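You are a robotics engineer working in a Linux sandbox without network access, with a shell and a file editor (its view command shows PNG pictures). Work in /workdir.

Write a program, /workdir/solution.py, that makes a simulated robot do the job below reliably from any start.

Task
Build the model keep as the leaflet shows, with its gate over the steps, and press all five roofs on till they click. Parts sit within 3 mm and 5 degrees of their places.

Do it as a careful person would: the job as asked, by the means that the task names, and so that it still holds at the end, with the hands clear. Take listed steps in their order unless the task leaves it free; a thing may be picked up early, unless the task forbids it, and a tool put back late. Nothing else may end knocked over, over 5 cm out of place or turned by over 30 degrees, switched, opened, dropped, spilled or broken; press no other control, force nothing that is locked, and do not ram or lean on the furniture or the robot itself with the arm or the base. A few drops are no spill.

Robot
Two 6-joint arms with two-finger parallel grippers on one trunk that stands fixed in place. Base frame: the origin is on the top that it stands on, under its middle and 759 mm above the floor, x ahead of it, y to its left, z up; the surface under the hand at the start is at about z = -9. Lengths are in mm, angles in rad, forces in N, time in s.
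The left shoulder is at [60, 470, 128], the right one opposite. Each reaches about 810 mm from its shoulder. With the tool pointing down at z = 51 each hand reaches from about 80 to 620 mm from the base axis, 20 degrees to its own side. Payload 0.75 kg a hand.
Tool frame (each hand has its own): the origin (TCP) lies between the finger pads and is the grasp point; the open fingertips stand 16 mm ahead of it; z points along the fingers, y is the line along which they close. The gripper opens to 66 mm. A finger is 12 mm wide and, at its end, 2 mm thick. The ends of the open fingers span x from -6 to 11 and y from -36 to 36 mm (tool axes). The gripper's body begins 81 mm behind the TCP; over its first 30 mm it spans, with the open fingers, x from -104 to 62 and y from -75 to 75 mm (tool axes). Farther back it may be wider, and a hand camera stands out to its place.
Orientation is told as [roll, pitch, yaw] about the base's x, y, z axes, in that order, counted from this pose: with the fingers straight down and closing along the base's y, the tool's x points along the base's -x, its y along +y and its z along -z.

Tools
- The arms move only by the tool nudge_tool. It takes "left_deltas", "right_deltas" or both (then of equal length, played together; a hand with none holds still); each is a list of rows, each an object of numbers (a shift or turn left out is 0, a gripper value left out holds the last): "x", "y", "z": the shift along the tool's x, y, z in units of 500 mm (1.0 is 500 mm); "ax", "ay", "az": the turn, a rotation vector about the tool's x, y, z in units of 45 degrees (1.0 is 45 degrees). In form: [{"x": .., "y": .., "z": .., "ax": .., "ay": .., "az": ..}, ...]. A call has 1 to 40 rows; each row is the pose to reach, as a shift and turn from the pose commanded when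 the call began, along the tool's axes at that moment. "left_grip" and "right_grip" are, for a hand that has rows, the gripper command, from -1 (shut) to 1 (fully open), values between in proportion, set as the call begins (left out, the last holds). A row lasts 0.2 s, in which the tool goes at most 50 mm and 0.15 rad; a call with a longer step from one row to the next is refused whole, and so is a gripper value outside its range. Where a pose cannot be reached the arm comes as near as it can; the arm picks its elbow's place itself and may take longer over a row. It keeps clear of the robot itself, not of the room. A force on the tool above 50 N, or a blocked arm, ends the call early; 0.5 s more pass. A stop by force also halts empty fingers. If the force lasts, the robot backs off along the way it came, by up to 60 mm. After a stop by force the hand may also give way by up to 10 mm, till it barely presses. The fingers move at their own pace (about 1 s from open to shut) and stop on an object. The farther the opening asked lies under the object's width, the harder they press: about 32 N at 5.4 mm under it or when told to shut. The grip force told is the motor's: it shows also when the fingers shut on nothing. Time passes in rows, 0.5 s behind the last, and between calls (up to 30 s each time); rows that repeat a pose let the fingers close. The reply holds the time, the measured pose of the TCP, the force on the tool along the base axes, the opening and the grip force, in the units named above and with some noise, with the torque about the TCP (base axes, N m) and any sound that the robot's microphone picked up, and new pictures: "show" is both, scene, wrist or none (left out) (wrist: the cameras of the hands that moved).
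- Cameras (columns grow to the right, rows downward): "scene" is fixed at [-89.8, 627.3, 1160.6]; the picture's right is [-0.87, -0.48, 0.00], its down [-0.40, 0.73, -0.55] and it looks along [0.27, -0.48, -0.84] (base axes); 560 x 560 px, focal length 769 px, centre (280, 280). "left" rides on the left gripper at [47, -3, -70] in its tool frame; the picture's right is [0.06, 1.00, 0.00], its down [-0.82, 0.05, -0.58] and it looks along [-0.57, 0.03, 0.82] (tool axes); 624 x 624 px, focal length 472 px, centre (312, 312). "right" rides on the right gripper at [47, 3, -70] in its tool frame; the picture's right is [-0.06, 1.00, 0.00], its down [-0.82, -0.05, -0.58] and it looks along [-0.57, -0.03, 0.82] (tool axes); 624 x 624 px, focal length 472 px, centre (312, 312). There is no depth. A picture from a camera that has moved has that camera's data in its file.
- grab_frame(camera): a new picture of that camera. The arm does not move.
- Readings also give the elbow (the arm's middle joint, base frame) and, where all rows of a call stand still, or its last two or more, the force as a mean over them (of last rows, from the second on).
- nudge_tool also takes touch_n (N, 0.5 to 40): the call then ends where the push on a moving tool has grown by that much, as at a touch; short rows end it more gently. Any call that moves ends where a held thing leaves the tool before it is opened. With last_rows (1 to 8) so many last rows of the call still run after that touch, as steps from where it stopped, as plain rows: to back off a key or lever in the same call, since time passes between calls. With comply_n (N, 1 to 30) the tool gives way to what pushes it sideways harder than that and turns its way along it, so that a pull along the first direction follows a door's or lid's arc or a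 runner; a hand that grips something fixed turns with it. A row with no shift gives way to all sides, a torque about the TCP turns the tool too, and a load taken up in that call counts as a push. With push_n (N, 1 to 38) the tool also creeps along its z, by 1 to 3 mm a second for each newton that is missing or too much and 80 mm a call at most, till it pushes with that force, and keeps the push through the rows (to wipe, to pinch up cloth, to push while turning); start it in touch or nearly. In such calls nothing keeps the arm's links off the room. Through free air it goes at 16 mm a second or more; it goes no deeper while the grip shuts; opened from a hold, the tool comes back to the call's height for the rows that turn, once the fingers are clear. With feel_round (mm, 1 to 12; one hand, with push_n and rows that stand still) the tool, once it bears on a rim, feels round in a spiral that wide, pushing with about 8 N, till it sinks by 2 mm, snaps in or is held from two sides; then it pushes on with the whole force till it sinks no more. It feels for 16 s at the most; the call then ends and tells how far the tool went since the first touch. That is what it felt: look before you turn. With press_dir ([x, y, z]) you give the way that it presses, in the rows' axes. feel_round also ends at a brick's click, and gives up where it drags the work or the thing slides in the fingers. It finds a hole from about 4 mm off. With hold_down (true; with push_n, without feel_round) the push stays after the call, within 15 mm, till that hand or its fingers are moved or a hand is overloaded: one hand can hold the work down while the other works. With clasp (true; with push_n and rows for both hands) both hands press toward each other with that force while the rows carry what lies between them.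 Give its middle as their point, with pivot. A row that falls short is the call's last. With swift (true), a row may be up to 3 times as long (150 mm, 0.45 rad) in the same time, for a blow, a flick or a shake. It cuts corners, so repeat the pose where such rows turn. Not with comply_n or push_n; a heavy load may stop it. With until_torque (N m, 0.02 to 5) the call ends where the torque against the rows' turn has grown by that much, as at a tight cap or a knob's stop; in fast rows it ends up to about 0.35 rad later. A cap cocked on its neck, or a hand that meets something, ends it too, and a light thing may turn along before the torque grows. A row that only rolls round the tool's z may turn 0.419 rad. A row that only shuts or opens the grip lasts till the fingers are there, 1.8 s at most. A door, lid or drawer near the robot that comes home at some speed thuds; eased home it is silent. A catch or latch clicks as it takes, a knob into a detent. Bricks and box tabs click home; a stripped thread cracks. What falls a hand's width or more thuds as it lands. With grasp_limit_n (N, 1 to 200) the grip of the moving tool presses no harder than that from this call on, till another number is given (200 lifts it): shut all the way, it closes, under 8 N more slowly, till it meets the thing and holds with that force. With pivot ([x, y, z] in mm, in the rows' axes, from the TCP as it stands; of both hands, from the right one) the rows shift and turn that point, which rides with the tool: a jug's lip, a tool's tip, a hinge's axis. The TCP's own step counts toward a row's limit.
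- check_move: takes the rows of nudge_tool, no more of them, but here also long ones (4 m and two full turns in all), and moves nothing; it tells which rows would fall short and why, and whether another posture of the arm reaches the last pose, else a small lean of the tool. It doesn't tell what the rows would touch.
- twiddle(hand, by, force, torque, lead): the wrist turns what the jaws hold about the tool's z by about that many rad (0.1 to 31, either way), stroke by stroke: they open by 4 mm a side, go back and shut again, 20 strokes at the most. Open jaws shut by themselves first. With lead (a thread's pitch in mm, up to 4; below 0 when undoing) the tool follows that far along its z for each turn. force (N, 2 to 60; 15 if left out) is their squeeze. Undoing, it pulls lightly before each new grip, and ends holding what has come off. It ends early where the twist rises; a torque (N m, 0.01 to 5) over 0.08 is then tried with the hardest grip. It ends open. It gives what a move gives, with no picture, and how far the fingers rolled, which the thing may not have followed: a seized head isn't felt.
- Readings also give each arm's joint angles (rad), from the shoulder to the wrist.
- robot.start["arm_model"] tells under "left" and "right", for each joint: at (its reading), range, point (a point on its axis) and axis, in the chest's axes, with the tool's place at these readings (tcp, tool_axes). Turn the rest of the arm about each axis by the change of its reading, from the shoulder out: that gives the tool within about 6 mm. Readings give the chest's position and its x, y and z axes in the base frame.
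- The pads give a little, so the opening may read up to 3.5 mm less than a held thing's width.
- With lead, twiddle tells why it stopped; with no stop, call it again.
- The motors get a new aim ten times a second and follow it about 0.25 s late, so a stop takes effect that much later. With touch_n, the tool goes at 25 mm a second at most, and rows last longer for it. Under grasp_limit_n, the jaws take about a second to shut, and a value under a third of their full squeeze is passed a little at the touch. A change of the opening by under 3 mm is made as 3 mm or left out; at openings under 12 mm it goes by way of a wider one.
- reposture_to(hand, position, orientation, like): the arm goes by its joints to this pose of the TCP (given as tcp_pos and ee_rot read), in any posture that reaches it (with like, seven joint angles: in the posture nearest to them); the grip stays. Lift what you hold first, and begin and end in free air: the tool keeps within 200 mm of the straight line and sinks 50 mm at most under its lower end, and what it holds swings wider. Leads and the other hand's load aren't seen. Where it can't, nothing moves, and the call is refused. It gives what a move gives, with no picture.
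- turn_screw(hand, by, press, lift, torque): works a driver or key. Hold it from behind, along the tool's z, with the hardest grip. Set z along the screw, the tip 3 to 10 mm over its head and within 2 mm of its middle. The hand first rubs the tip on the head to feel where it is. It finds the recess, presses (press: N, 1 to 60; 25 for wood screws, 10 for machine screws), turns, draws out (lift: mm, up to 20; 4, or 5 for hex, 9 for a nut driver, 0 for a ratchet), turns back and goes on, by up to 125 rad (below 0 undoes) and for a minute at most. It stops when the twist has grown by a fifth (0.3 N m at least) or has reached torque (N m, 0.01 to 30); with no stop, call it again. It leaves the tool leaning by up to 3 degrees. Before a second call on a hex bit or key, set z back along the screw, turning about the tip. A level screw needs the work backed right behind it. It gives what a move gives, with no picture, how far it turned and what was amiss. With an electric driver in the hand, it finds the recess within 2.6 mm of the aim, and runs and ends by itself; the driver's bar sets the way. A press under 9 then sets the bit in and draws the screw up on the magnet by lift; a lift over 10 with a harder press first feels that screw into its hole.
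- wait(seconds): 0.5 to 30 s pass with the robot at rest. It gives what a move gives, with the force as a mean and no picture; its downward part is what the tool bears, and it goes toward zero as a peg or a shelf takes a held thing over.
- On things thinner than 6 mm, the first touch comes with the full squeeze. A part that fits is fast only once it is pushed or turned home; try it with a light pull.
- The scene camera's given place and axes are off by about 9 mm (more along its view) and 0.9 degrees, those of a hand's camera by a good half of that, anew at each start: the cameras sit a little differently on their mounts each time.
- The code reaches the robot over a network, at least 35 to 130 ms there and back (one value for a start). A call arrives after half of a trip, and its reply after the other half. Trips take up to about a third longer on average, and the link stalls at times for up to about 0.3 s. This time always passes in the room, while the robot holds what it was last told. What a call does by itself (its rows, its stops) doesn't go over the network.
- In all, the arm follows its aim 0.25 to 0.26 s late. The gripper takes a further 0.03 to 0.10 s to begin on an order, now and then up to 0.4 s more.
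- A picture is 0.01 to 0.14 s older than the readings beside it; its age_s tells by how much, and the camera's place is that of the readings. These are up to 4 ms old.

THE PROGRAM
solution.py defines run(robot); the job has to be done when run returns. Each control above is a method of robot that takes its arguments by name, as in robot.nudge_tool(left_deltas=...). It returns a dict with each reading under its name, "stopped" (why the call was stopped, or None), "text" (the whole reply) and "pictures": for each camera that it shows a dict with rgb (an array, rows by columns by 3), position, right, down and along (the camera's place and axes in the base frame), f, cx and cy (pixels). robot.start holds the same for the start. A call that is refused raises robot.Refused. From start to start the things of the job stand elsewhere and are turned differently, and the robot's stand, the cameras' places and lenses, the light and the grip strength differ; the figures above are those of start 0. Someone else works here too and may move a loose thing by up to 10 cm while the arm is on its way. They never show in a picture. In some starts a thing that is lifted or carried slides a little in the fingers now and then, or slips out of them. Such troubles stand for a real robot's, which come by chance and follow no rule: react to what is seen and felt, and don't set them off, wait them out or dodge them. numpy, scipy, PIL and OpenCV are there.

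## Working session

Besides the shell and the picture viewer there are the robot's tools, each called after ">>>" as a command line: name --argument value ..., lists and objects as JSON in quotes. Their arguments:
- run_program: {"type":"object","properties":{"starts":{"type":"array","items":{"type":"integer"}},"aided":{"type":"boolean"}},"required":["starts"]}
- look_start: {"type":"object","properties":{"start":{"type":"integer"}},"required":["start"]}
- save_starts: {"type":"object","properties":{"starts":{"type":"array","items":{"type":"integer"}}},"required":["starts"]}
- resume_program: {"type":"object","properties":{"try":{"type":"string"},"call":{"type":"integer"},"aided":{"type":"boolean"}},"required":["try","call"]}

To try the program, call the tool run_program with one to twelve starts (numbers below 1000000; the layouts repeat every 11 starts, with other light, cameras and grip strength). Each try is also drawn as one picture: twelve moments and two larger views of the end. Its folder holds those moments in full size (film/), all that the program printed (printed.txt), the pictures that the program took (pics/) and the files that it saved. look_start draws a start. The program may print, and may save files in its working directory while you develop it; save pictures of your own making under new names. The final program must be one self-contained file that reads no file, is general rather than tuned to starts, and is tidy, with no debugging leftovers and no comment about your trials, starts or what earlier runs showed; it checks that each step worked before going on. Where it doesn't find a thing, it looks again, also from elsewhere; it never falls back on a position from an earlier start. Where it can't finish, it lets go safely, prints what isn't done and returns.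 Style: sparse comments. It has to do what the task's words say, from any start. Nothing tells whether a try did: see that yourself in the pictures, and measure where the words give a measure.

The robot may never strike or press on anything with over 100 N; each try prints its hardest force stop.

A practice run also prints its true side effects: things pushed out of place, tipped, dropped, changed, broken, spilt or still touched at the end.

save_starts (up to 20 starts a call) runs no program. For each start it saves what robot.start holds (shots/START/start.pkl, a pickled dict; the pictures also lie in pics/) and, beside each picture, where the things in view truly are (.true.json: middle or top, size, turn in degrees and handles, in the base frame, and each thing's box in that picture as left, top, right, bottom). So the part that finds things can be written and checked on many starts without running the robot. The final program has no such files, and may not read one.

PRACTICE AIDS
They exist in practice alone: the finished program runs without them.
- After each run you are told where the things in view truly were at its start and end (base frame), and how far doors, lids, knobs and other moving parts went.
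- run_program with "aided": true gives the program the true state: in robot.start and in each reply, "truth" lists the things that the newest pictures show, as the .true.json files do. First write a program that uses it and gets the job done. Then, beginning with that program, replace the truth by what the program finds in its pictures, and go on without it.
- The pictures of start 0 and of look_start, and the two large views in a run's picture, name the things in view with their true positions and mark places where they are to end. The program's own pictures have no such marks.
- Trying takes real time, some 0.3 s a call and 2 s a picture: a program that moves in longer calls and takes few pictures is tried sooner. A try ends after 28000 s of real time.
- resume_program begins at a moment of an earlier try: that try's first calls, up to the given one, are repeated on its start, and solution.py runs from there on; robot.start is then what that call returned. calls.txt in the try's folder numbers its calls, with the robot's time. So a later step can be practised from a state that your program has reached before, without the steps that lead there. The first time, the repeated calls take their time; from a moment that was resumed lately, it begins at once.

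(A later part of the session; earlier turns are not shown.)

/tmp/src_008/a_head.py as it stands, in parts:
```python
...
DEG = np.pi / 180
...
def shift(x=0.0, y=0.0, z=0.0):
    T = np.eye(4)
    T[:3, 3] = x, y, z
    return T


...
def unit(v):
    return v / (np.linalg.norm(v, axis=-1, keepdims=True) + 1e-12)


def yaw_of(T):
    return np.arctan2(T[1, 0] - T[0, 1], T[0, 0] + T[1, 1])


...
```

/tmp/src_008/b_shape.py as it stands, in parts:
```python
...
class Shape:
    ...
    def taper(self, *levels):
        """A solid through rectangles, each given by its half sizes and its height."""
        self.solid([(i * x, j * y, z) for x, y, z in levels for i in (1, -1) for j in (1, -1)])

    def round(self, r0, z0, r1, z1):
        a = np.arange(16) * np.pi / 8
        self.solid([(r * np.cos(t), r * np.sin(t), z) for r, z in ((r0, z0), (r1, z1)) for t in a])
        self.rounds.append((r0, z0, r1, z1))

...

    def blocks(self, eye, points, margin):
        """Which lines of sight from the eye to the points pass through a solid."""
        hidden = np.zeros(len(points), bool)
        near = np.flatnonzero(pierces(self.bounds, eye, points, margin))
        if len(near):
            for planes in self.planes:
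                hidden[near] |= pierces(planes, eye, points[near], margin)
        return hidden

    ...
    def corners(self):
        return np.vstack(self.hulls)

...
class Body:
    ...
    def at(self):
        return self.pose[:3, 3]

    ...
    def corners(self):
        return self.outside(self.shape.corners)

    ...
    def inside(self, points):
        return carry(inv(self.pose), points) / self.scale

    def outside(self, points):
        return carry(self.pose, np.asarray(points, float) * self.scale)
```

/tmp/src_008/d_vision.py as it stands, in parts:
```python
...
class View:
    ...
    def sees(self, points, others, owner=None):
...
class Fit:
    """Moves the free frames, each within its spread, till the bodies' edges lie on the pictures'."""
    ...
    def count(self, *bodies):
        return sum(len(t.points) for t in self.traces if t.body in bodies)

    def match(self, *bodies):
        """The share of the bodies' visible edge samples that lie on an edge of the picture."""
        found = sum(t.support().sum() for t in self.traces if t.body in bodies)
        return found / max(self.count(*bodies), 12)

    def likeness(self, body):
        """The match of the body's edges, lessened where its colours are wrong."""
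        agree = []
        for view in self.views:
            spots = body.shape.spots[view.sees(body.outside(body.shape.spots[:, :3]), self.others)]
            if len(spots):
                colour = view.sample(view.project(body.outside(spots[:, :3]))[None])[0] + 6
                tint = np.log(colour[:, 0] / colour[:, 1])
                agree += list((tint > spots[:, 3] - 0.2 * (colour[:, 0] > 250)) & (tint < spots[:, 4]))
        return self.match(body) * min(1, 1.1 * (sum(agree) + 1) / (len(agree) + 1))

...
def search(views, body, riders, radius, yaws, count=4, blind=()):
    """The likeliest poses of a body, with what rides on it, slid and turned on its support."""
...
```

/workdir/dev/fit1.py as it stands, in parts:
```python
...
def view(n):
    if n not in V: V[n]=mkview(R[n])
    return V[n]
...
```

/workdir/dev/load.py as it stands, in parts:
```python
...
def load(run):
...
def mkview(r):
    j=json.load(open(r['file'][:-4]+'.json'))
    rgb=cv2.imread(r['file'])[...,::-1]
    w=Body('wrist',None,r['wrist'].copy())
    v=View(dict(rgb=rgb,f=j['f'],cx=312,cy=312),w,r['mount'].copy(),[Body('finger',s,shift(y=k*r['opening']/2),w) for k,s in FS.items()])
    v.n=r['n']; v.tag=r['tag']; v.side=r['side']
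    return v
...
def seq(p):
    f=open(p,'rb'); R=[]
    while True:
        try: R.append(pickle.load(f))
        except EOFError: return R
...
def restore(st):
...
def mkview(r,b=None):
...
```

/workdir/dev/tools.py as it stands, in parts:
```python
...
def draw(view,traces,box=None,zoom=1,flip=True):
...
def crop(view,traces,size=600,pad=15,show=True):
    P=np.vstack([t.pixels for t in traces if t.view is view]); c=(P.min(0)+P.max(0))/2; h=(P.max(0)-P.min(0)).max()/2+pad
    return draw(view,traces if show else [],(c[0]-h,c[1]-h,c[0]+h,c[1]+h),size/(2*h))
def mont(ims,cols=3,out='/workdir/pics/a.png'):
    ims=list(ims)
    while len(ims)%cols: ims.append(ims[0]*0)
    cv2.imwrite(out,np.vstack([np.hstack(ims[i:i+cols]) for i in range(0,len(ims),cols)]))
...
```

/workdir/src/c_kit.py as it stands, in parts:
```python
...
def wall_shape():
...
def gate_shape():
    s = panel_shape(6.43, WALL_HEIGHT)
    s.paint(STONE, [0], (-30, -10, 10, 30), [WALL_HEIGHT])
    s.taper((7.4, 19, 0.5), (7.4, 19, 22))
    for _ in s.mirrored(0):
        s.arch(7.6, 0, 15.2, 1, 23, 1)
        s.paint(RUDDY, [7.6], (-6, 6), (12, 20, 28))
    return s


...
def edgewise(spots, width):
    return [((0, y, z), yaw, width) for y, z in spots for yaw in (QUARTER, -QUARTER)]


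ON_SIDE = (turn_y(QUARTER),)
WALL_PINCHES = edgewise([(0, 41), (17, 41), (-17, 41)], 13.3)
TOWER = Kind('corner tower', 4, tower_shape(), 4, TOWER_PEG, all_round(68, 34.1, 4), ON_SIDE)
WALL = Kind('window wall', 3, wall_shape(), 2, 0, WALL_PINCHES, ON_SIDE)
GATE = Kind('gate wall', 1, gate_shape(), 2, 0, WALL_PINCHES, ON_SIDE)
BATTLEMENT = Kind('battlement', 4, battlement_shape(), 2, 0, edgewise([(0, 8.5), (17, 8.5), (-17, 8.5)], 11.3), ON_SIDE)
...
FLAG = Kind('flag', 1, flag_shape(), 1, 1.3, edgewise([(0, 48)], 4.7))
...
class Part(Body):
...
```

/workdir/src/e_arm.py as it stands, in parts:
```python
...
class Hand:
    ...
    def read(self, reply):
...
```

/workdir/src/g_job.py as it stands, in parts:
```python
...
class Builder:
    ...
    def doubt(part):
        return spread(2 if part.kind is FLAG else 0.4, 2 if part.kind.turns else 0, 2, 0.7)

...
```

>>> run_program --starts '[0,1,3,5]' --aided true

```text
start 0: the program ran to its end; ended at 473 s after 309 calls; force stops 0; side effects: none; picture: runs/009_start0/film.png
truly, at the start (base frame, mm): keep base middle [278.0, -55.0, 1.0], turned -98.0 degrees; corner tower middle [467.0, 325.0, 47.0], turned -93.0 degrees; corner tower middle [464.0, 262.0, 47.0], turned -93.0 degrees; corner tower middle [461.0, 200.0, 47.0], turned -93.0 degrees; corner tower middle [458.0, 138.0, 47.0], turned -93.0 degrees; gate wall middle [359.0, 297.0, 23.0], turned -93.0 degrees; battlement middle [311.0, 299.0, 6.0], turned -93.0 degrees; window wall middle [353.0, 176.0, 23.0], turned -93.0 degrees; battlement middle [305.0, 178.0, 6.0], turned -93.0 degrees; window wall middle [406.0, 295.0, 23.0], turned -93.0 degrees; battlement middle [266.0, 301.0, 6.0], turned -93.0 degrees; window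 wall middle [400.0, 174.0, 23.0], turned -93.0 degrees; plank deck middle [369.0, -282.0, 5.0], turned -95.0 degrees; beacon tower middle [399.0, -411.0, 32.0], turned -95.0 degrees; model flag middle [264.0, -412.0, 27.0], turned -95.0 degrees; small roof middle [225.0, -217.0, 13.0], turned -95.0 degrees
truly, at the end (base frame, mm): keep base middle [278.0, -55.0, 1.0], turned -99.0 degrees; corner tower middle [220.0, -106.0, 50.0], turned 171.0 degrees; corner tower middle [354.0, -7.0, 50.0], turned 173.0 degrees; corner tower middle [237.0, 10.0, 50.0], turned 170.0 degrees; corner tower middle [336.0, -123.0, 50.0], turned -99.0 degrees; gate wall middle [359.0, 297.0, 23.0], turned -92.0 degrees; battlement middle [311.0, 299.0, 6.0], turned -93.0 degrees; window wall middle [278.0, -114.0, 39.0], turned 171.0 degrees; battlement middle [305.0, 178.0, 6.0], turned -93.0 degrees; window wall middle [295.0, 1.0, 39.0], turned -9.0 degrees; battlement middle [266.0, 301.0, 6.0], turned -93.0 degrees; window wall middle [345.0, -66.0, 39.0], turned -99.0 degrees; battlement middle [260.0, 181.0, 6.0], turned -93.0 degrees; plank deck middle [369.0, -282.0, 5.0], turned -95.0 degrees; beacon tower middle [399.0, -411.0, 32.0], turned -95.0 degrees; model flag middle [264.0, -412.0, 27.0], turned -95.0 degrees
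front wall the fingers missed the gate wall
front wall the fingers missed the gate wall
front wall the fingers missed the gate wall
front wall the fingers missed the gate wall
arry_out
    self.take(transfer)
    ~~~~~~~~~^^^^^^^^^^
  File "solution.py", line 1592, in g
    try: o = f(s, *a, **k)
             ~^^^^^^^^^^^^
  File "solution.py", line 1359, in take
    raise Trouble(f'the fingers missed the {part.name}')
<run_path>.Trouble: the fingers missed the gate wall

built 7

start 1: the program ran to its end; ended at 404 s after 274 calls; force stops 0; side effects: none; picture: runs/009_start1/film.png
truly, at the start (base frame, mm): keep base middle [259.0, -54.0, 4.0], turned -88.0 degrees; corner tower middle [473.0, 330.0, 54.0], turned -93.0 degrees; corner tower middle [470.0, 262.0, 54.0], turned -93.0 degrees; corner tower middle [466.0, 194.0, 54.0], turned -93.0 degrees; corner tower middle [462.0, 126.0, 54.0], turned -93.0 degrees; gate wall middle [355.0, 300.0, 27.0], turned -93.0 degrees; battlement middle [304.0, 303.0, 9.0], turned -93.0 degrees; window wall middle [348.0, 169.0, 27.0], turned -93.0 degrees; battlement middle [296.0, 172.0, 9.0], turned -93.0 degrees; window wall middle [406.0, 297.0, 27.0], turned -93.0 degrees; battlement middle [254.0, 306.0, 9.0], turned -93.0 degrees; window wall middle [399.0, 166.0, 27.0], turned -93.0 degrees; battlement middle [247.0, 174.0, 9.0], turned -93.0 degrees; plank deck middle [388.0, -289.0, 8.0], turned -93.0 degrees; beacon tower middle [427.0, -428.0, 38.0], turned -93.0 degrees; model flag middle [280.0, -435.0, 32.0], turned -93.0 degrees
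truly, at the end (base frame, mm): keep base middle [259.0, -54.0, 4.0], turned -88.0 degrees; corner tower middle [206.0, -120.0, 57.0], turned -177.0 degrees; corner tower middle [331.0, 11.0, 57.0], turned -178.0 degrees; corner tower middle [203.0, 8.0, 57.0], turned -179.0 degrees; corner tower middle [334.0, -116.0, 57.0], turned -88.0 degrees; gate wall middle [355.0, 300.0, 27.0], turned -93.0 degrees; battlement middle [303.0, 303.0, 9.0], turned -93.0 degrees; window wall middle [270.0, -118.0, 45.0], turned -179.0 degrees; battlement middle [296.0, 172.0, 9.0], turned -93.0 degrees; window wall middle [267.0, 9.0, 45.0], turned 1.0 degrees; battlement middle [254.0, 306.0, 9.0], turned -93.0 degrees; window wall middle [333.0, -53.0, 45.0], turned -88.0 degrees; battlement middle [247.0, 174.0, 9.0], turned -93.0 degrees; plank deck middle [388.0, -289.0, 8.0], turned -93.0 degrees; small roof middle [229.0, -224.0, 17.0], turned -93.0 degrees; small roof middle [225.0, -294.0, 17.0], turned -93.0 degrees
front wall the gate wall is not where it was
front wall the gate wall is not where it was
front wall the gate wall is not where it was
front wall the gate wall is not where it was
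ry_out
    self.take(transfer)
    ~~~~~~~~~^^^^^^^^^^
  File "solution.py", line 1592, in g
    try: o = f(s, *a, **k)
             ~^^^^^^^^^^^^
  File "solution.py", line 1348, in take
    raise Trouble(f'the {part.name} is not where it was')
<run_path>.Trouble: the gate wall is not where it was

built 7

start 3: the program ran to its end; ended at 467 s after 301 calls; force stops 0; side effects: none; picture: runs/009_start3/film.png
truly, at the start (base frame, mm): keep base middle [302.0, -9.0, 6.0], turned -60.0 degrees; corner tower middle [389.0, 394.0, 52.0], turned -81.0 degrees; corner tower middle [399.0, 333.0, 52.0], turned -81.0 degrees; corner tower middle [409.0, 272.0, 52.0], turned -81.0 degrees; corner tower middle [419.0, 211.0, 52.0], turned -81.0 degrees; gate wall middle [290.0, 345.0, 28.0], turned -81.0 degrees; battlement middle [244.0, 337.0, 11.0], turned -81.0 degrees; window wall middle [309.0, 226.0, 28.0], turned -81.0 degrees; battlement middle [263.0, 219.0, 11.0], turned -81.0 degrees; window wall middle [336.0, 352.0, 28.0], turned -81.0 degrees; battlement middle [200.0, 330.0, 11.0], turned -81.0 degrees; window wall middle [355.0, 234.0, 28.0], turned -81.0 degrees; battlement middle [219.0, 212.0, 11.0], turned -81.0 degrees; plank deck middle [395.0, -224.0, 10.0], turned -77.0 degrees; beacon tower middle [463.0, -336.0, 37.0], turned -77.0 degrees; small roof middle [240.0, -207.0, 18.0], turned -77.0 degrees
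truly, at the end (base frame, mm): keep base middle [302.0, -9.0, 6.0], turned -61.0 degrees; corner tower middle [389.0, -27.0, 55.0], turned -150.0 degrees; corner tower middle [230.0, 17.0, 55.0], turned -151.0 degrees; corner tower middle [331.0, 74.0, 55.0], turned -60.0 degrees; corner tower middle [287.0, -83.0, 55.0], turned -60.0 degrees; gate wall middle [288.0, 344.0, 28.0], turned -81.0 degrees; battlement middle [243.0, 337.0, 11.0], turned -81.0 degrees; window wall middle [338.0, -55.0, 43.0], turned -151.0 degrees; battlement middle [263.0, 219.0, 11.0], turned -81.0 degrees; window wall middle [280.0, 45.0, 43.0], turned -151.0 degrees; battlement middle [199.0, 330.0, 11.0], turned -81.0 degrees; window wall middle [361.0, 23.0, 43.0], turned -60.0 degrees; battlement middle [218.0, 212.0, 11.0], turned -81.0 degrees; plank deck middle [395.0, -224.0, 10.0], turned -77.0 degrees; beacon tower middle [463.0, -336.0, 37.0], turned -77.0 degrees; model flag middle [337.0, -378.0, 32.0], turned -77.0 degrees
front wall the fingers missed the gate wall
front wall the fingers missed the gate wall
front wall the gate wall is not where it was
front wall the fingers missed the gate wall
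arry_out
    self.take(transfer)
    ~~~~~~~~~^^^^^^^^^^
  File "solution.py", line 1592, in g
    try: o = f(s, *a, **k)
             ~^^^^^^^^^^^^
  File "solution.py", line 1359, in take
    raise Trouble(f'the fingers missed the {part.name}')
<run_path>.Trouble: the fingers missed the gate wall

built 7

start 5: the program ran to its end; ended at 415 s after 276 calls; force stops 0; side effects: none; picture: runs/009_start5/film.png
truly, at the start (base frame, mm): keep base middle [240.0, -32.0, 3.0], turned -100.0 degrees; corner tower middle [435.0, 337.0, 52.0], turned -92.0 degrees; corner tower middle [433.0, 271.0, 52.0], turned -92.0 degrees; corner tower middle [431.0, 204.0, 52.0], turned -92.0 degrees; corner tower middle [430.0, 138.0, 52.0], turned -92.0 degrees; gate wall middle [320.0, 305.0, 26.0], turned -92.0 degrees; battlement middle [270.0, 306.0, 8.0], turned -92.0 degrees; window wall middle [317.0, 176.0, 26.0], turned -92.0 degrees; battlement middle [266.0, 177.0, 8.0], turned -92.0 degrees; window wall middle [370.0, 303.0, 26.0], turned -92.0 degrees; battlement middle [221.0, 307.0, 8.0], turned -92.0 degrees; window wall middle [367.0, 175.0, 26.0], turned -92.0 degrees; battlement middle [218.0, 179.0, 8.0], turned -92.0 degrees; plank deck middle [368.0, -283.0, 7.0], turned -91.0 degrees; beacon tower middle [410.0, -418.0, 36.0], turned -91.0 degrees; model flag middle [267.0, -429.0, 31.0], turned -91.0 degrees
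truly, at the end (base frame, mm): keep base middle [240.0, -32.0, 3.0], turned -100.0 degrees; corner tower middle [177.0, -85.0, 55.0], turned 169.0 degrees; corner tower middle [321.0, 17.0, 55.0], turned 170.0 degrees; corner tower middle [197.0, 38.0, 55.0], turned 170.0 degrees; corner tower middle [300.0, -106.0, 55.0], turned -100.0 degrees; gate wall middle [320.0, 305.0, 26.0], turned -92.0 degrees; battlement middle [269.0, 306.0, 8.0], turned -92.0 degrees; window wall middle [238.0, -96.0, 43.0], turned 170.0 degrees; battlement middle [266.0, 177.0, 8.0], turned -92.0 degrees; window wall middle [260.0, 28.0, 43.0], turned -10.0 degrees; battlement middle [221.0, 307.0, 8.0], turned -92.0 degrees; window wall middle [311.0, -44.0, 43.0], turned -100.0 degrees; battlement middle [217.0, 179.0, 8.0], turned -92.0 degrees; plank deck middle [368.0, -283.0, 7.0], turned -91.0 degrees; beacon tower middle [410.0, -418.0, 36.0], turned -91.0 degrees; model flag middle [267.0, -429.0, 31.0], turned -91.0 degrees
front wall the gate wall is not where it was
front wall the gate wall is not where it was
front wall the gate wall is not where it was
front wall the gate wall is not where it was
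ry_out
    self.take(transfer)
    ~~~~~~~~~^^^^^^^^^^
  File "solution.py", line 1592, in g
    try: o = f(s, *a, **k)
             ~^^^^^^^^^^^^
  File "solution.py", line 1348, in take
    raise Trouble(f'the {part.name} is not where it was')
<run_path>.Trouble: the gate wall is not where it was

built 7
```

```bash
cd /workdir && sed -n '/== bench/,$p' runs/009_start0/dev.txt | cut -c1-170 | grep -v "look_at_keep\|File\|~~\|^    [a-z]" | head -100; cat > /tmp/a.py <<'E'
exec(open('/workdir/dev/load.py').read())
ims=[]
for s in (0,1,3,5):
    run=f'/workdir/runs/009_start{s}'
    print([m['w'] for m in seq(run+'/moves.pkl') if m['who'][:2]==['grip','take']])
    R=[r for r in load(run) if 'front wall take' in r['tag']]
    v=mkview(R[0]); g=[p for p in v.b.loose if p.kind is GATE][0]
    f=Fit([v],[g],{g:v.b.doubt(g)},v.b.things); print(v.b.scale,f.match(g),f.likeness(g))
    ims.append(crop(v,f.traces,500))
mont(ims,2)
E
python3 /tmp/a.py
```

```text
[133] == bench left window wall [352.  178.5  -5.5] cost 0.61 lean 15 pinch [ 0.   0.  40.7] q [-1.2  0.6  1.2  0.   1.1 -0.3] room 0.53 t 237 cpu 28
[136]   fit take window wall 158 match 0.91 like 0.91 window wall [ 0.2  0.1 -0.  -0.   0.7  0.2]
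[142]   took w 12.6 of 13.2 [ 0.  -0.   0.   1.1  0.   0.6] 31.6
[145]   fit measure_held window wall 323 match 0.85 like 0.85 pinch [ 1.1 -0.2 -0.4  0.6  0.3  1.2]
[145]   fit aim_at window wall 2013 match 0.86 like 0.86 pinch [ 0.6  0.3 -0.2 -0.4 -0.2 -0. ] wrist [-0.1 -0.  -0.   0.  -0.1  0. ] wrist [-0.  0. -0. -0. -0. -0.]
[146]      settle aim [-2.5 -0.4 -4.5] at [0.9 0.5 4.2] F [ 0.7  3.  -0.1] w 12.6
[147]      settle aim [-2.1 -0.5 -2.4] at [0.6 0.7 4. ] F [-2.   4.1 -0.5] w 12.6
[148]      settle aim [-1.6 -0.5 -2. ] at [0.5 1.1 2.2] F [-3.2  6.9 -1.5] w 12.6
[149]      settle aim [-1.4 -1.   6.5] at [0.  0.8 2.4] F [-0.2  2.8 -2.5] w 12.6
[150]      lower aim [ -1.3   1.5 -10.3] at [ 0.6 -0.1 -0.5] F [ 0.9 -0.8  3.5] w 12.6
[150]   lower -> -0.4789821643899188
[154]   fit put window wall 382 match 0.89 like 0.89 window wall [-0.1  0.3 -0.1  0.6 -0.4  0.1]
[154] == right wall right window wall [287.2 -54.5   9.9] cost 0.40 lean -0 pinch [ 0.   0.  40.7] q [1.  0.3 1.7 0.  1.1 1.3] room 0.85 t 265 cpu 30
[157]   fit take window wall 186 match 0.85 like 0.85 window wall [ 0.2 -0.5 -0.1 -0.7  0.6 -0.3]
[161]   took w 12.6 of 13.2 [0.  0.1 0.  0.2 0.  1.3] 31.9
[164]   fit measure_held window wall 358 match 0.89 like 0.89 pinch [ 0.7  0.1  0.3 -0.1  1.  -1.8]
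[164]   fit aim_at window wall 2454 match 0.90 like 0.89 pinch [ 0.1 -0.   0.  -0.  -0.   0.1] wrist [-0.   0.   0.  -0.1 -0.   0.1] wrist [ 0.1 -0.   0.   0.   0.1 -0.1]
[165]      settle aim [ 0.6 -2.1 86.9] at [-0.6  0.9 84.2] F [ 2.5  4.2 -1. ] w 12.6
[166]      settle aim [ 0.8 -2.2 88.2] at [-1.1 -0.3 84.7] F [ 3.8  5.6 -0.5] w 12.6
[167]      settle aim [ 2.   0.7 90.9] at [-1.  -0.6 84.7] F [-0.4 -0.6 -3. ] w 12.6
[168]      settle aim [ 1.6  1.1 91. ] at [-0.2 -0.3 84.7] F [ 0.2  0.7 -3. ] w 12.6
[169]      lower aim [-0.5 -1.4 70.2] at [-0.4 -0.8 76.3] F [0.4 0.5 0.5] w 12.6
[170]      lower aim [-0.6 -1.4 58.9] at [ 0.1  0.3 65.2] F [ 0.5 -1.1  1.3] w 12.6
[171]      lower aim [-0.7 -1.8 42.6] at [-0.1  0.1 48.5] F [0.1 0.8 0.2] w 12.6
[172]      lower aim [-0.7 -2.  26.3] at [ 0.1  0.4 32.1] F [0.3 0.  0.3] w 12.6
[173]      lower aim [-0.9 -2.2  9.9] at [-0.3 -0.7 16. ] F [-0.3  1.2  0.8] w 12.6
[174]      lower aim [-0.9 -2.3 -6.1] at [-0.3 -0.6  0.6] F [-0.9  0.4  0.8] w 12.6
[175]      lower aim [ 0.3 -0.  -8.1] at [-0.3 -0.7 -0.3] F [-2.3 -4.6  6.3] w 12.6
[175]   lower -> -0.2613634423272657
[179]   fit put window wall 282 match 0.88 like 0.88 window wall [ 0.3  0.4  0.3 -0.5  0.4  0.2]
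[179] == back wall left window wall [398.8 176.2  -5.2] cost 1.54 lean 20 pinch [ 0.   0.  40.7] q [-1.   0.8  1.  -0.3  1.1  0.8] room 0.40 t 311 cpu 31
[182]   fit take window wall 145 match 0.91 like 0.91 window wall [ 0.2  0.  -0.1  0.1  1.1  0.1]
[188]   took w 12.6 of 13.2 [ 0.  -0.2  0.  -0.4  0.  -0.4] 31.9
[191]   fit measure_held window wall 325 match 0.84 like 0.84 pinch [-0.4 -0.2 -0.2  0.4  0.5  1. ]
[191]   fit aim_at window wall 2139 match 0.85 like 0.85 pinch [ 0.2  0.   0.   0.  -0.1  0.1] wrist [ 0.1 -0.   0.   0.1  0.3  0. ] wrist [-0.   0.  -0.  -0.1 -0.  -0. ]
[192]      settle aim [ 1.4  2.2 91.2] at [-1.9 -0.2 81.2] F [  6.2 -10.6   0. ] w 12.6
[193]      settle aim [ 2.1  1.2 94.4] at [-2.  0. 83.] F [-1.6  1.5 -4.5] w 12.6
[194]      settle aim [ 2.5  0.8 83.4] at [-1.2 -0.9 88.4] F [-0.6  1.7 -2.9] w 12.6
[195]      settle aim [ 1.7  1.9 78.5] at [-1.1  0.6 85.3] F [-4.4  6.9 -3.3] w 12.6
[196]      lower aim [-0.2  0.9 77.7] at [-0.8  0.4 68.1] F [  6.8 -10.4  -0.4] w 12.6
[197]      lower aim [-0.3  0.8 54.6] at [-0.9  0.9 46.8] F [ 5.9 -8.3 -0.8] w 12.6
[198]      lower aim [-0.4  1.  28.4] at [-0.8 -0.3 28.8] F [ 3.1 -3.7  0.2] w 12.6
[199]      lower aim [-0.8  1.3  7. ] at [ 0.3 -0.5 15.1] F [ 0.6 -1.6  0. ] w 12.6
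[200]      lower aim [ -1.4   1.5 -12. ] at [ 0.6 -0.  -0.3] F [ 1.8 -0.2  8.6] w 12.6
[200]   lower -> -0.281960869057599
[204]   fit put window wall 170 match 0.86 like 0.86 window wall [ 0.2  0.4  0.1  0.4 -0.4  0.1]
[204] == left wall left window wall [405.2 296.4  -6.6] cost 0.33 lean -0 pinch [ 0.   0.  40.7] q [-1.1  0.7  1.1 -0.1  1.3 -0.9] room 0.52 t 358 cpu 32
[207]   fit take window wall 151 match 0.98 like 0.98 window wall [ 0.3  0.   0.  -0.7  1.4  0.3]
[211]   took w 12.6 of 13.2 [0.  0.2 0.  0.2 0.  0.7] 32.1
[214]   fit measure_held window wall 315 match 0.87 like 0.87 pinch [ 0.6 -0.1 -0.3 -1.2  0.2 -2.3]
[214]   fit aim_at window wall 2229 match 0.85 like 0.88 pinch [ 0.1 -0.1  0.   0.1 -0.   0. ] wrist [-0.   0.   0.  -0.1 -0.1 -0.1] wrist [-0.   0.  -0.  -0.1 -0.1  0. ]
[215]      settle aim [-2.2 -0.1 90.1] at [-0.2 -0.1 83. ] F [ 4.4 -7.   0.2] w 12.6
[216]      settle aim [ 1.4  0.4 94.1] at [-1.5 -0.4 84.1] F [ 2.3 -3.4 -1.6] w 12.6
[217]      settle aim [ 2.3  0.7 93.1] at [-0.9 -0.8 84.2] F [ 2.5 -4.4 -1.1] w 12.6
[218]      settle aim [ 1.8  1.2 92.9] at [-0.9 -0.8 84.2] F [ 1.4 -4.6 -1.3] w 12.6
[219]      lower aim [-0.2  1.2 74.2] at [-1.3 -0.2 68.2] F [ 4.  -7.9 -0.4] w 12.6
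[220]      lower aim [-0.3  1.2 51.2] at [-1.1 -0.3 47.9] F [ 2.5 -6.2  0.4] w 12.6
[221]      lower aim [-0.5  1.5 26.6] at [-0.8 -0.7 32.4] F [ 1.7 -2.  -0.1] w 12.6
[222]      lower aim [-0.8  1.9  8.4] at [-1.6  0.6 16.2] F [ 0.3 -1.   1. ] w 12.6
[223]      lower aim [-0.8  1.8 -7.9] at [-1.4  0.2  1.1] F [-0.1  1.9  0.1] w 12.6
[224]      lower aim [  0.6   1.1 -10.3] at [-0.8 -0.7 -0.3] F [0.2 1.2 5.9] w 12.6
[224]   lower -> -0.3166446260252087
[228]   fit put window wall 322 match 0.92 like 0.92 window wall [-0.1  0.4 -0.3 -0.7  0.3  0.1]
[228] == front wall left gate wall [358.1 298.9  -6.6] cost 0.38 lean 5 pinch [ 0.   0.  40.7] q [-1.2  0.7  1.1 -0.1  1.3  0.5] room 0.50 t 404 cpu 34
[231]   fit take gate wall 198 match 0.87 like 0.68 gate wall [-0.  -0.1 -0.  -0.1  0.3  0.5]
[237] TROUBLE take the fingers missed the gate wall
[243] missing {'flag': 1} found [('small roof', [207.0, -407.0, -7.0], 0), ('small roof', [226.0, -216.0, -8.0], 0), ('small roof', [213.0, -343.0, -8.0], 0), ('beacon to
[249] missing {'flag': 1} found [('small roof', [207.0, -407.0, -7.0], 0), ('small roof', [226.0, -216.0, -8.0], 0), ('small roof', [213.0, -343.0, -8.0], 0), ('beacon to
[249] == front wall left gate wall [358.1 299.2  -6.1] cost 0.38 lean 5 pinch [ 0.   0.  40.7] q [-1.2  0.7  1.1 -0.1  1.3  0.5] room 0.50 t 437 cpu 37
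[252]   fit take gate wall 198 match 0.91 like 0.71 gate wall [0.1 0.1 0.2 0.7 0.6 0. ]
[257] TROUBLE take the fingers missed the gate wall
[263] missing {'flag': 1} found [('small roof', [207.0, -407.0, -7.0], 0), ('small roof', [226.0, -216.0, -8.0], 0), ('small roof', [213.0, -343.0, -8.0], 0), ('beacon to
[269] missing {'flag': 1} found [('small roof', [207.0, -407.0, -7.0], 0), ('small roof', [226.0, -216.0, -8.0], 0), ('small roof', [213.0, -343.0, -8.0], 0), ('beacon to
[269] == front wall left gate wall [358.8 299.8  -6. ] cost 0.38 lean 5 pinch [ 0.   0.  40.7] q [-1.2  0.7  1.1 -0.1  1.3  0.5] room 0.50 t 467 cpu 40
[272]   fit take gate wall 200 match 0.89 like 0.89 gate wall [ 0.1 -0.  -0.1 -0.1 -0.2  0.2]
[277] TROUBLE take the fingers missed the gate wall
[283] missing {'flag': 1} found [('small roof', [207.0, -407.0, -7.0], 0), ('small roof', [226.0, -216.0, -8.0], 0), ('small roof', [213.0, -343.0, -8.0], 0), ('beacon to
[289] missing {'flag': 1} found [('small roof', [207.0, -407.0, -7.0], 0), ('small roof', [226.0, -216.0, -8.0], 0), ('small roof', [213.0, -343.0, -8.0], 0), ('beacon to
[289] == front wall left gate wall [358.7 299.6  -5.9] cost 0.38 lean 5 pinch [ 0.   0.  40.7] q [-1.2  0.7  1.1 -0.1  1.3  0.5] room 0.50 t 497 cpu 42
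[292]   fit take gate wall 201 match 0.93 like 0.73 gate wall [ 0.1  0.   0.3 -1.2  0.3  0. ]
[297] TROUBLE take the fingers missed the gate wall
[303] missing {'flag': 1} found [('small roof', [207.0, -407.0, -7.0], 0), ('small roof', [226.0, -216.0, -8.0], 0), ('small roof', [213.0, -343.0, -8.0], 0), ('beacon to
[309] missing {'flag': 1} found [('small roof', [207.0, -407.0, -7.0], 0), ('small roof', [226.0, -216.0, -8.0], 0), ('small roof', [213.0, -343.0, -8.0], 0), ('beacon to
[309] Traceback (most recent call last):
             ~^^^^^^^^^^^^
             ~^^^^^^^^^^^^
             ~^^^^^^^^^^^^
<run_path>.Trouble: the fingers missed the gate wall

[309] END built 7 t 526 cpu 45
[33.5, 33.5, 33.5, 33.5, 12.6, 12.6, 12.6, 12.6, 16.6, 27.4, 16.6, 27.4, 16.6, 27.4, 16.6, 27.4]Traceback (most recent call last):
  File "/tmp/a.py", line 7, in <module>
    v=mkview(R[0]); g=[p for p in v.b.loose if p.kind is GATE][0]
             ~^^^
IndexError: list index out of range
```

View /workdir/pics/a.png

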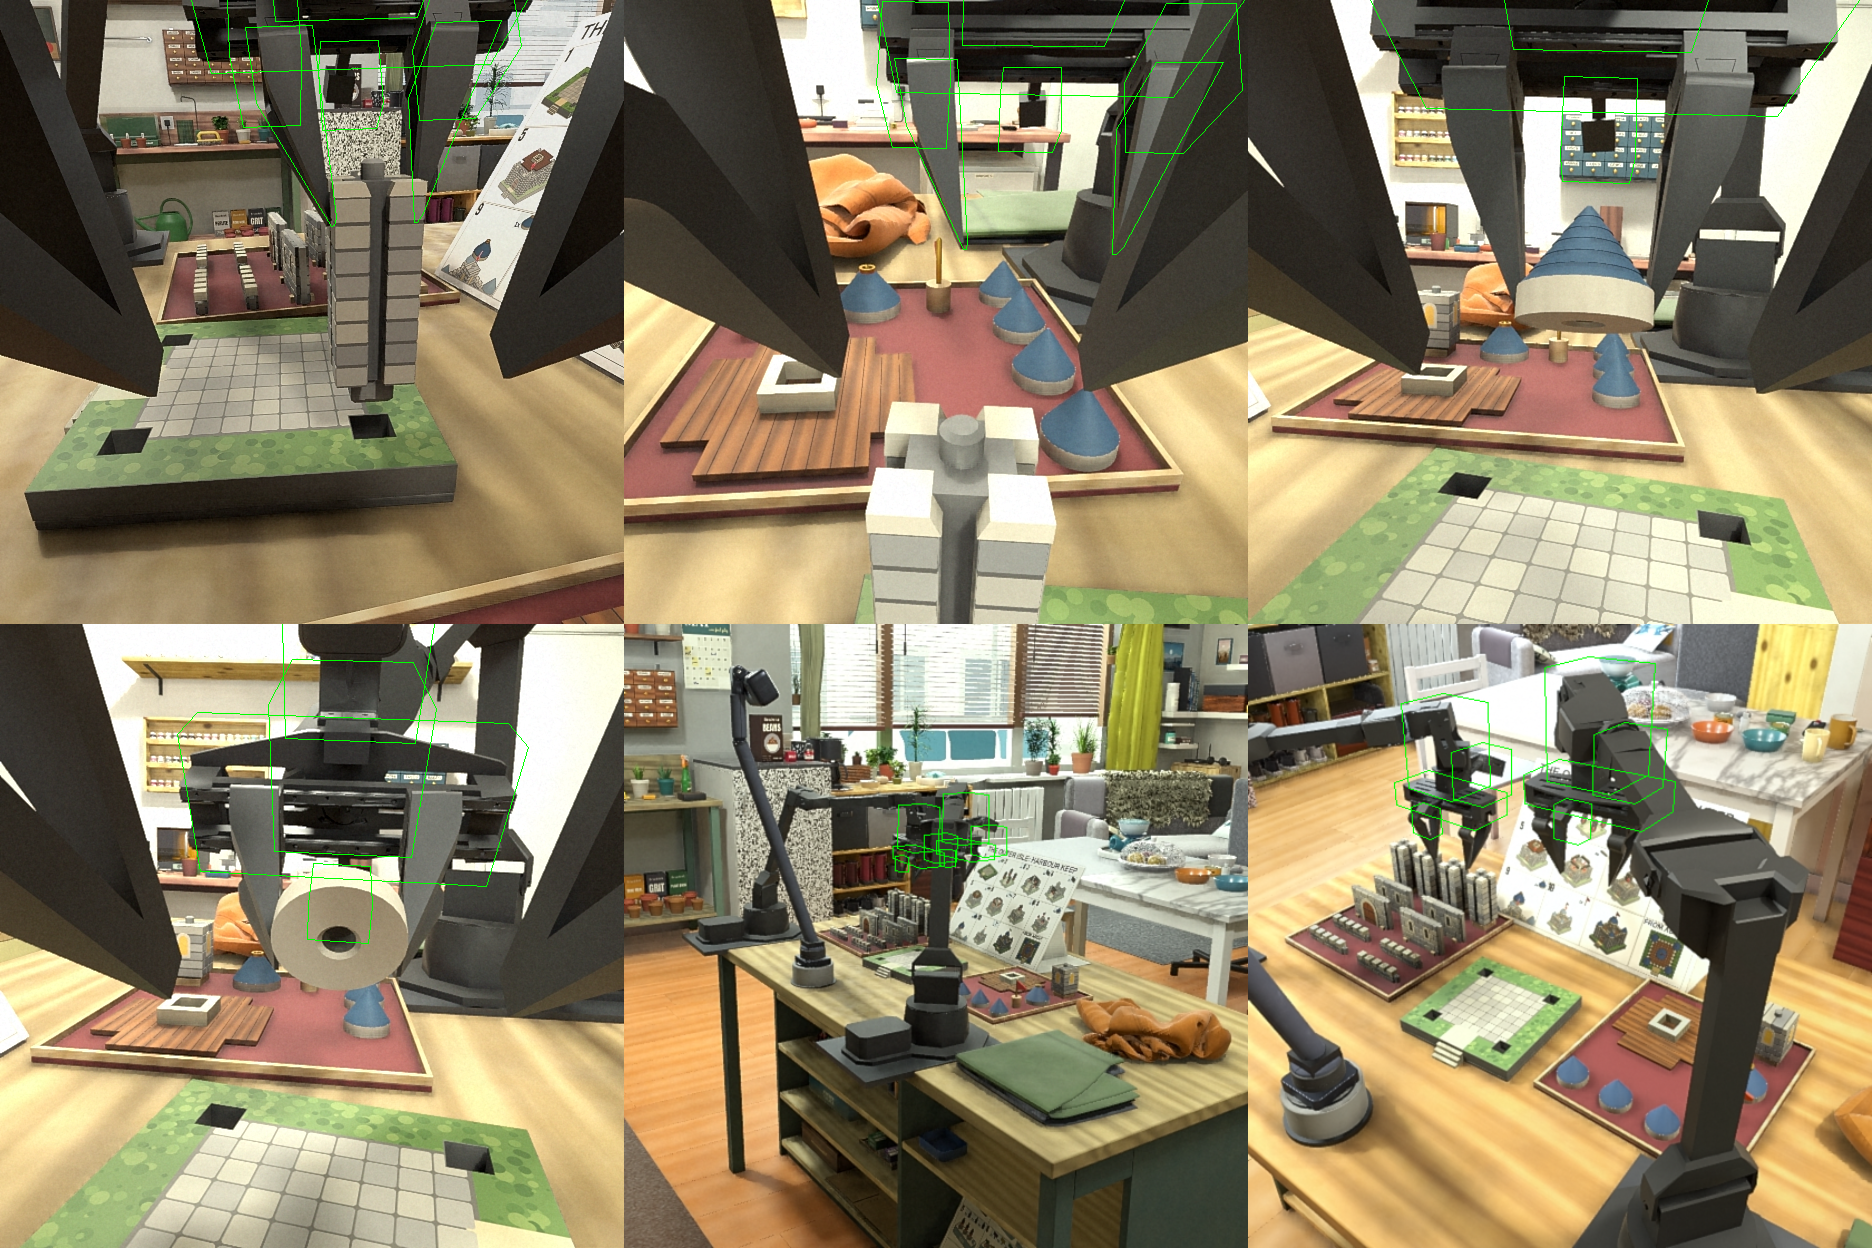

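```bash
cd /workdir && cat > /tmp/a.py <<'E'
exec(open('/workdir/dev/load.py').read())
ims=[]
for s in (0,1,3,5):
    run=f'/workdir/runs/009_start{s}'
    print([m['w'] for m in seq(run+'/moves.pkl') if m['who'][:2]==['grip','take']])
    A=load(run)
    R=[r for r in A if 'front wall' in r['tag']]
    for r in (R[0],A[18]):
        b=restore(R[0]['state']); g=[p for p in b.loose if p.kind is GATE][0]
        v=mkview(r)
        f=Fit([v],[g],{g:v.b.doubt(g)},b.things); print(v.b.scale,f.match(g),f.likeness(g))
        ims.append(crop(v,f.traces,400))
mont(ims,4)
E
python3 /tmp/a.py; grep -h "missing" runs/009*/dev.txt | cut -c1-40 | head -50 | tr '\n' ' '
```

```text
[33.5, 33.5, 33.5, 33.5, 12.6, 12.6, 12.6, 12.6, 16.6, 27.4, 16.6, 27.4, 16.6, 27.4, 16.6, 27.4]
0.992613609657846 0.87026083 0.6837763701166425
0.992613609657846 0.9069974 0.9069974
[36.0, 36.4, 36.4, 36.4, 13.7, 13.7, 13.7, 13.7]
1.0866412234510185 0.79460377 0.39730188250541687
1.0866412234510185 0.89111793 0.89111793
[33.2, 33.2, 33.4, 33.2, 12.0, 12.2, 12.2, 12.0, 15.8, 26.8, 15.8, 26.8, 15.8, 26.8]
0.9860589646076029 0.8937485 0.7022309814180646
0.9860589646076029 0.82352465 0.4117623269557953
[35.5, 35.5, 35.7, 35.7, 13.1, 13.1, 13.1, 13.1]
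1.0589353849344534 0.8859172 0.5413938363393148
1.0589353849344534 0.95175266 0.95175266
[46] missing {'plank deck': 1, 'beacon t [52] missing {'flag': 1} found [('small  [243] missing {'flag': 1} found [('small [249] missing {'flag': 1} found [('small [263] missing {'flag': 1} found [('small [269] missing {'flag': 1} found [('small [283] missing {'flag': 1} found [('small [289] missing {'flag': 1} found [('small [303] missing {'flag': 1} found [('small [309] missing {'flag': 1} found [('small [46] missing {'plank deck': 1, 'beacon t [52] missing {} found [('beacon tower',  [247] missing {} found [('gate wall', [3 [256] missing {} found [('gate wall', [3 [265] missing {} found [('gate wall', [3 [274] missing {} found [('gate wall', [3 [46] missing {'battlement': 4, 'plank de [52] missing {'battlement': 4, 'flag': 1 [234] missing {'battlement': 3, 'flag':  [240] missing {'battlement': 3, 'flag':  [254] missing {'battlement': 2, 'flag':  [260] missing {'battlement': 2, 'flag':  [269] missing {'flag': 1} found [('battl [275] missing {'flag': 1} found [('battl [281] missing {'flag': 1} found [('battl [295] missing {'flag': 1} found [('battl [301] missing {'flag': 1} found [('battl [46] missing {'plank deck': 1, 'beacon t [52] missing {} found [('flag', [272.0,  [243] missing {} found [('gate wall', [3 [252] missing {} found [('gate wall', [3 [261] missing {} found [('gate wall', [3 [270] missing {'gate wall': 1} found [(' [276] missing {} found [('gate wall', [3 
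```

View /workdir/pics/a.png

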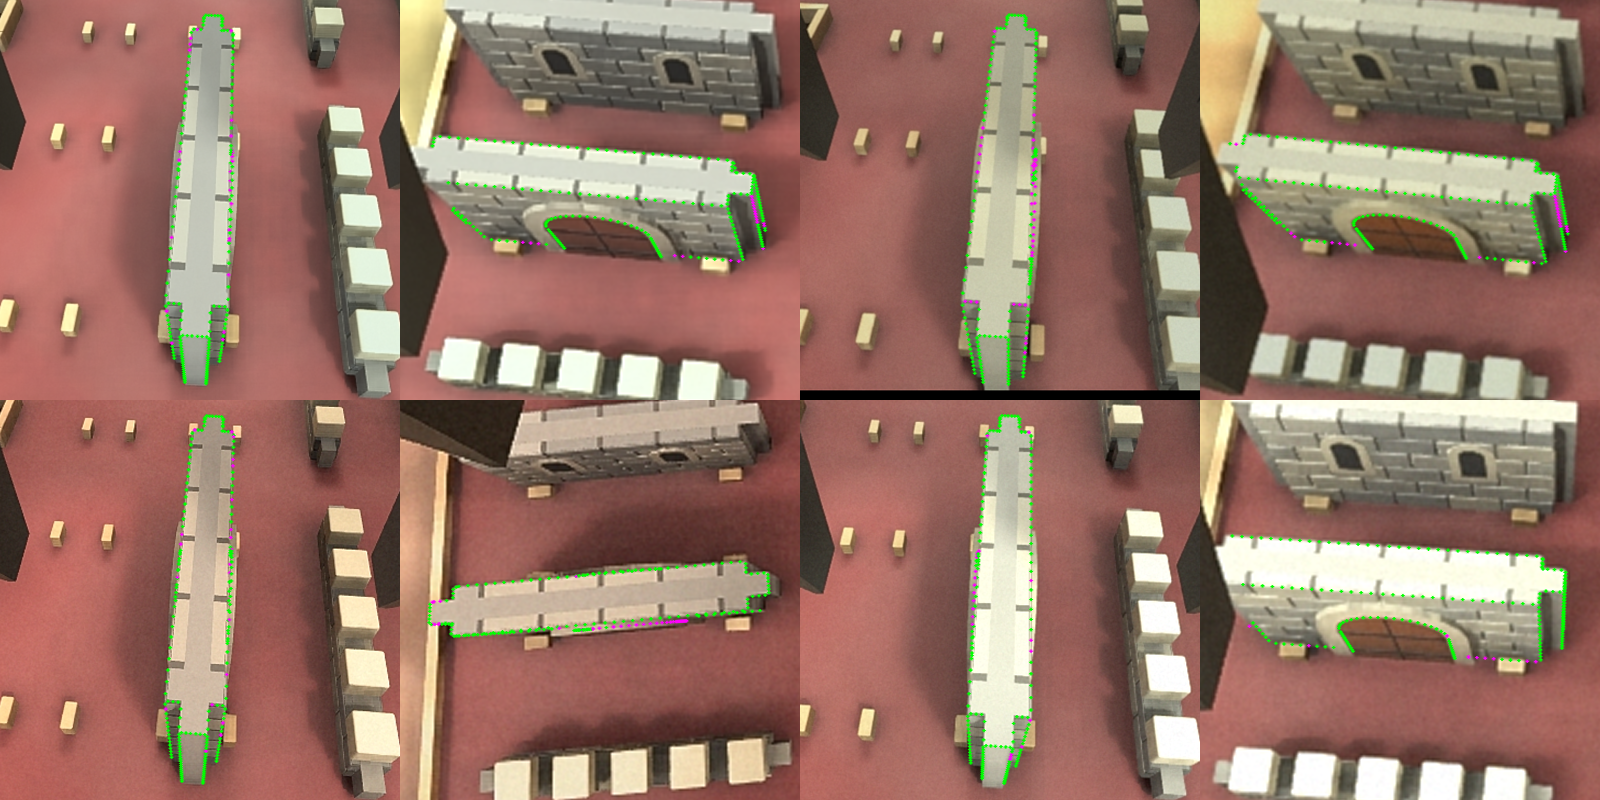

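```bash
cd /workdir && python3 - <<'E'
p='src/c_kit.py'; s=open(p).read()
s=s.replace("""    s.taper((7.4, 19, 0.5), (7.4, 19, 22))
""","""    s.taper((7.4, 20, 0.5), (7.4, 20, 30), (7.4, 8, 43))
""")
s=s.replace("""WALL_PINCHES = edgewise([(0, 41), (17, 41), (-17, 41)], 13.3)
""","")
s=s.replace("wall_shape(), 2, 0, WALL_PINCHES,","wall_shape(), 2, 0, edgewise([(0, 41), (17, 41), (-17, 41)], 13.3),")
s=s.replace("gate_shape(), 2, 0, WALL_PINCHES,","gate_shape(), 2, 0, edgewise([(0, 40.5)], 17.2) + edgewise([(24, 44), (-24, 44)], 13.3),")
open(p,'w').write(s)
p='src/d_vision.py'; s=open(p).read()
s=s.replace("""            spots = body.shape.spots[view.sees(body.outside(body.shape.spots[:, :3]), self.others)]
""","""            spots = body.shape.spots_from(body.inside(view.camera.at))
            spots = spots[view.sees(body.outside(spots[:, :3]), self.others)]
""")
open(p,'w').write(s)
p='src/b_shape.py'; s=open(p).read()
s=s.replace("""    def blocks(self""","""    def spots_from(self, eye):
        \"\"\"The spots of known colour on the faces that are turned to the eye.\"\"\"
        return self.spots[(unit(eye - self.spots[:, :3]) * self.spot_normals).sum(1) > 0.25]

    @cached_property
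    def spot_normals(self):
        def face(point):
            faces = [planes[np.argmax(planes @ point)] for planes in self.planes]
            return min(faces, key=lambda plane: abs(plane @ point))[:3]

        return np.reshape([face(np.r_[spot[:3], 1]) for spot in self.spots], (-1, 3))

    def blocks(self""")
open(p,'w').write(s)
E
cat > /tmp/a.py <<'E'
exec(open('/workdir/dev/load.py').read())
ims=[]
for s,i0,kind in ((3,18,BATTLEMENT),(0,21,FLAG),(3,21,FLAG)):
    A=load(f'/workdir/runs/009_start{s}')
    views=[mkview(r) for r in A[i0:i0+3]]; b=views[0].b; h=getattr(b,views[0].side)
    centre=np.r_[b.base.at[:2]+[45,285*h.sign],b.floor]
    size = np.hypot(*kind.shape.corners[:, :2].T).max()
    yaws = np.arange(-np.pi / kind.turns, np.pi / kind.turns, 3 / size) if kind.turns else [0]
    model = Part(kind, shift(*centre[:2], b.floor + kind.foot * b.scale), b.scale); T=[]
    for sc, pose in search(views, model, [], 200, yaws, kind.count + 12):
        part = Part(kind, pose, b.scale)
        fit = Fit(views, [part], {part: b.doubt(part)}, b.things, tries=8); T+=fit.traces if fit.likeness(part)>.6 else []
        print('%.3f'%sc,part.at.round(),round(yaw_of(pose)/DEG),fit.count(part),'%.2f %.2f'%(fit.match(part),fit.likeness(part)),end=' | ')
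    print()
    if s==3: ims+=[draw(v,T,zoom=.8) for v in views]
mont(ims,3)
E
python3 /tmp/a.py
```

```text
0.631 [244. 337.  -2.] 10 557 0.76 0.69 | 0.616 [263. 220.  -1.] 10 538 0.80 0.65 | 0.556 [242. 354.  -2.] 10 570 0.59 0.45 | 0.552 [247. 321.  -2.] 10 566 0.63 0.44 | 0.533 [260. 236.  -1.] 10 533 0.66 0.44 | 0.498 [266. 203.  -1.] 10 513 0.56 0.39 | 0.497 [250. 304.  -2.] 10 589 0.59 0.30 | 0.486 [258. 253.  -2.] 10 545 0.59 0.31 | 0.485 [255. 269.  -1.] 10 589 0.54 0.24 | 0.483 [252. 287.  -1.] 10 583 0.50 0.25 | 0.446 [219. 212.  -2.] 10 343 0.81 0.81 | 0.437 [239. 371.  -2.] 10 491 0.51 0.36 | 0.437 [311. 211.  -3.] 10 640 0.39 0.39 | 0.437 [309. 226.  -3.] 10 638 0.42 0.42 | 0.433 [200. 330.  -2.] 10 269 0.90 0.90 | 0.433 [335. 360.  -4.] 10 610 0.43 0.43 | 
0.745 [ 371. -448.   -5.] 72 331 0.41 0.15 | 0.738 [ 419. -394.   -6.] -96 310 0.50 0.14 | 0.728 [ 386. -388.   -6.] 84 396 0.53 0.14 | 0.726 [ 399. -454.   -5.] -108 291 0.41 0.30 | 0.721 [ 378. -426.   -6.] 84 349 0.50 0.18 | 0.718 [ 392. -390.   -6.] 84 392 0.48 0.13 | 0.715 [ 363. -447.   -5.] 72 217 0.49 0.36 | 0.705 [ 266. -396.   -7.] -6 320 0.89 0.89 | 0.704 [ 214. -434.   -5.] 84 280 0.59 0.19 | 0.703 [ 391. -454.   -5.] -108 306 0.44 0.33 | 0.702 [ 247. -433.   -6.] -84 327 0.37 0.12 | 0.699 [ 252. -435.   -6.] -84 320 0.32 0.10 | 0.698 [ 412. -430.   -5.] -96 294 0.45 0.16 | 
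0.781 [ 454. -324.   -1.] 102 399 0.47 0.13 | 0.775 [ 487. -317.   -1.] -78 362 0.45 0.12 | 0.761 [ 447. -327.   -1.] 102 405 0.51 0.14 | 0.759 [ 315. -406.   -1.] -72 370 0.35 0.11 | 0.757 [ 283. -416.   -1.] 102 274 0.53 0.33 | 0.747 [ 333. -402.   -1.] -72 346 0.38 0.06 | 0.746 [ 292. -413.   -1.] 102 296 0.53 0.25 | 0.745 [ 372. -395.   -1.] 102 234 0.55 0.30 | 0.743 [ 322. -403.   -1.] -72 380 0.35 0.11 | 0.741 [ 475. -320.   -1.] -78 355 0.44 0.12 | 0.738 [ 302. -408.   -1.] 102 303 0.47 0.22 | 0.731 [ 396. -387.   -1.] -72 308 0.43 0.36 | 0.729 [ 364. -397.   -1.] 102 206 0.57 0.47 | 
```

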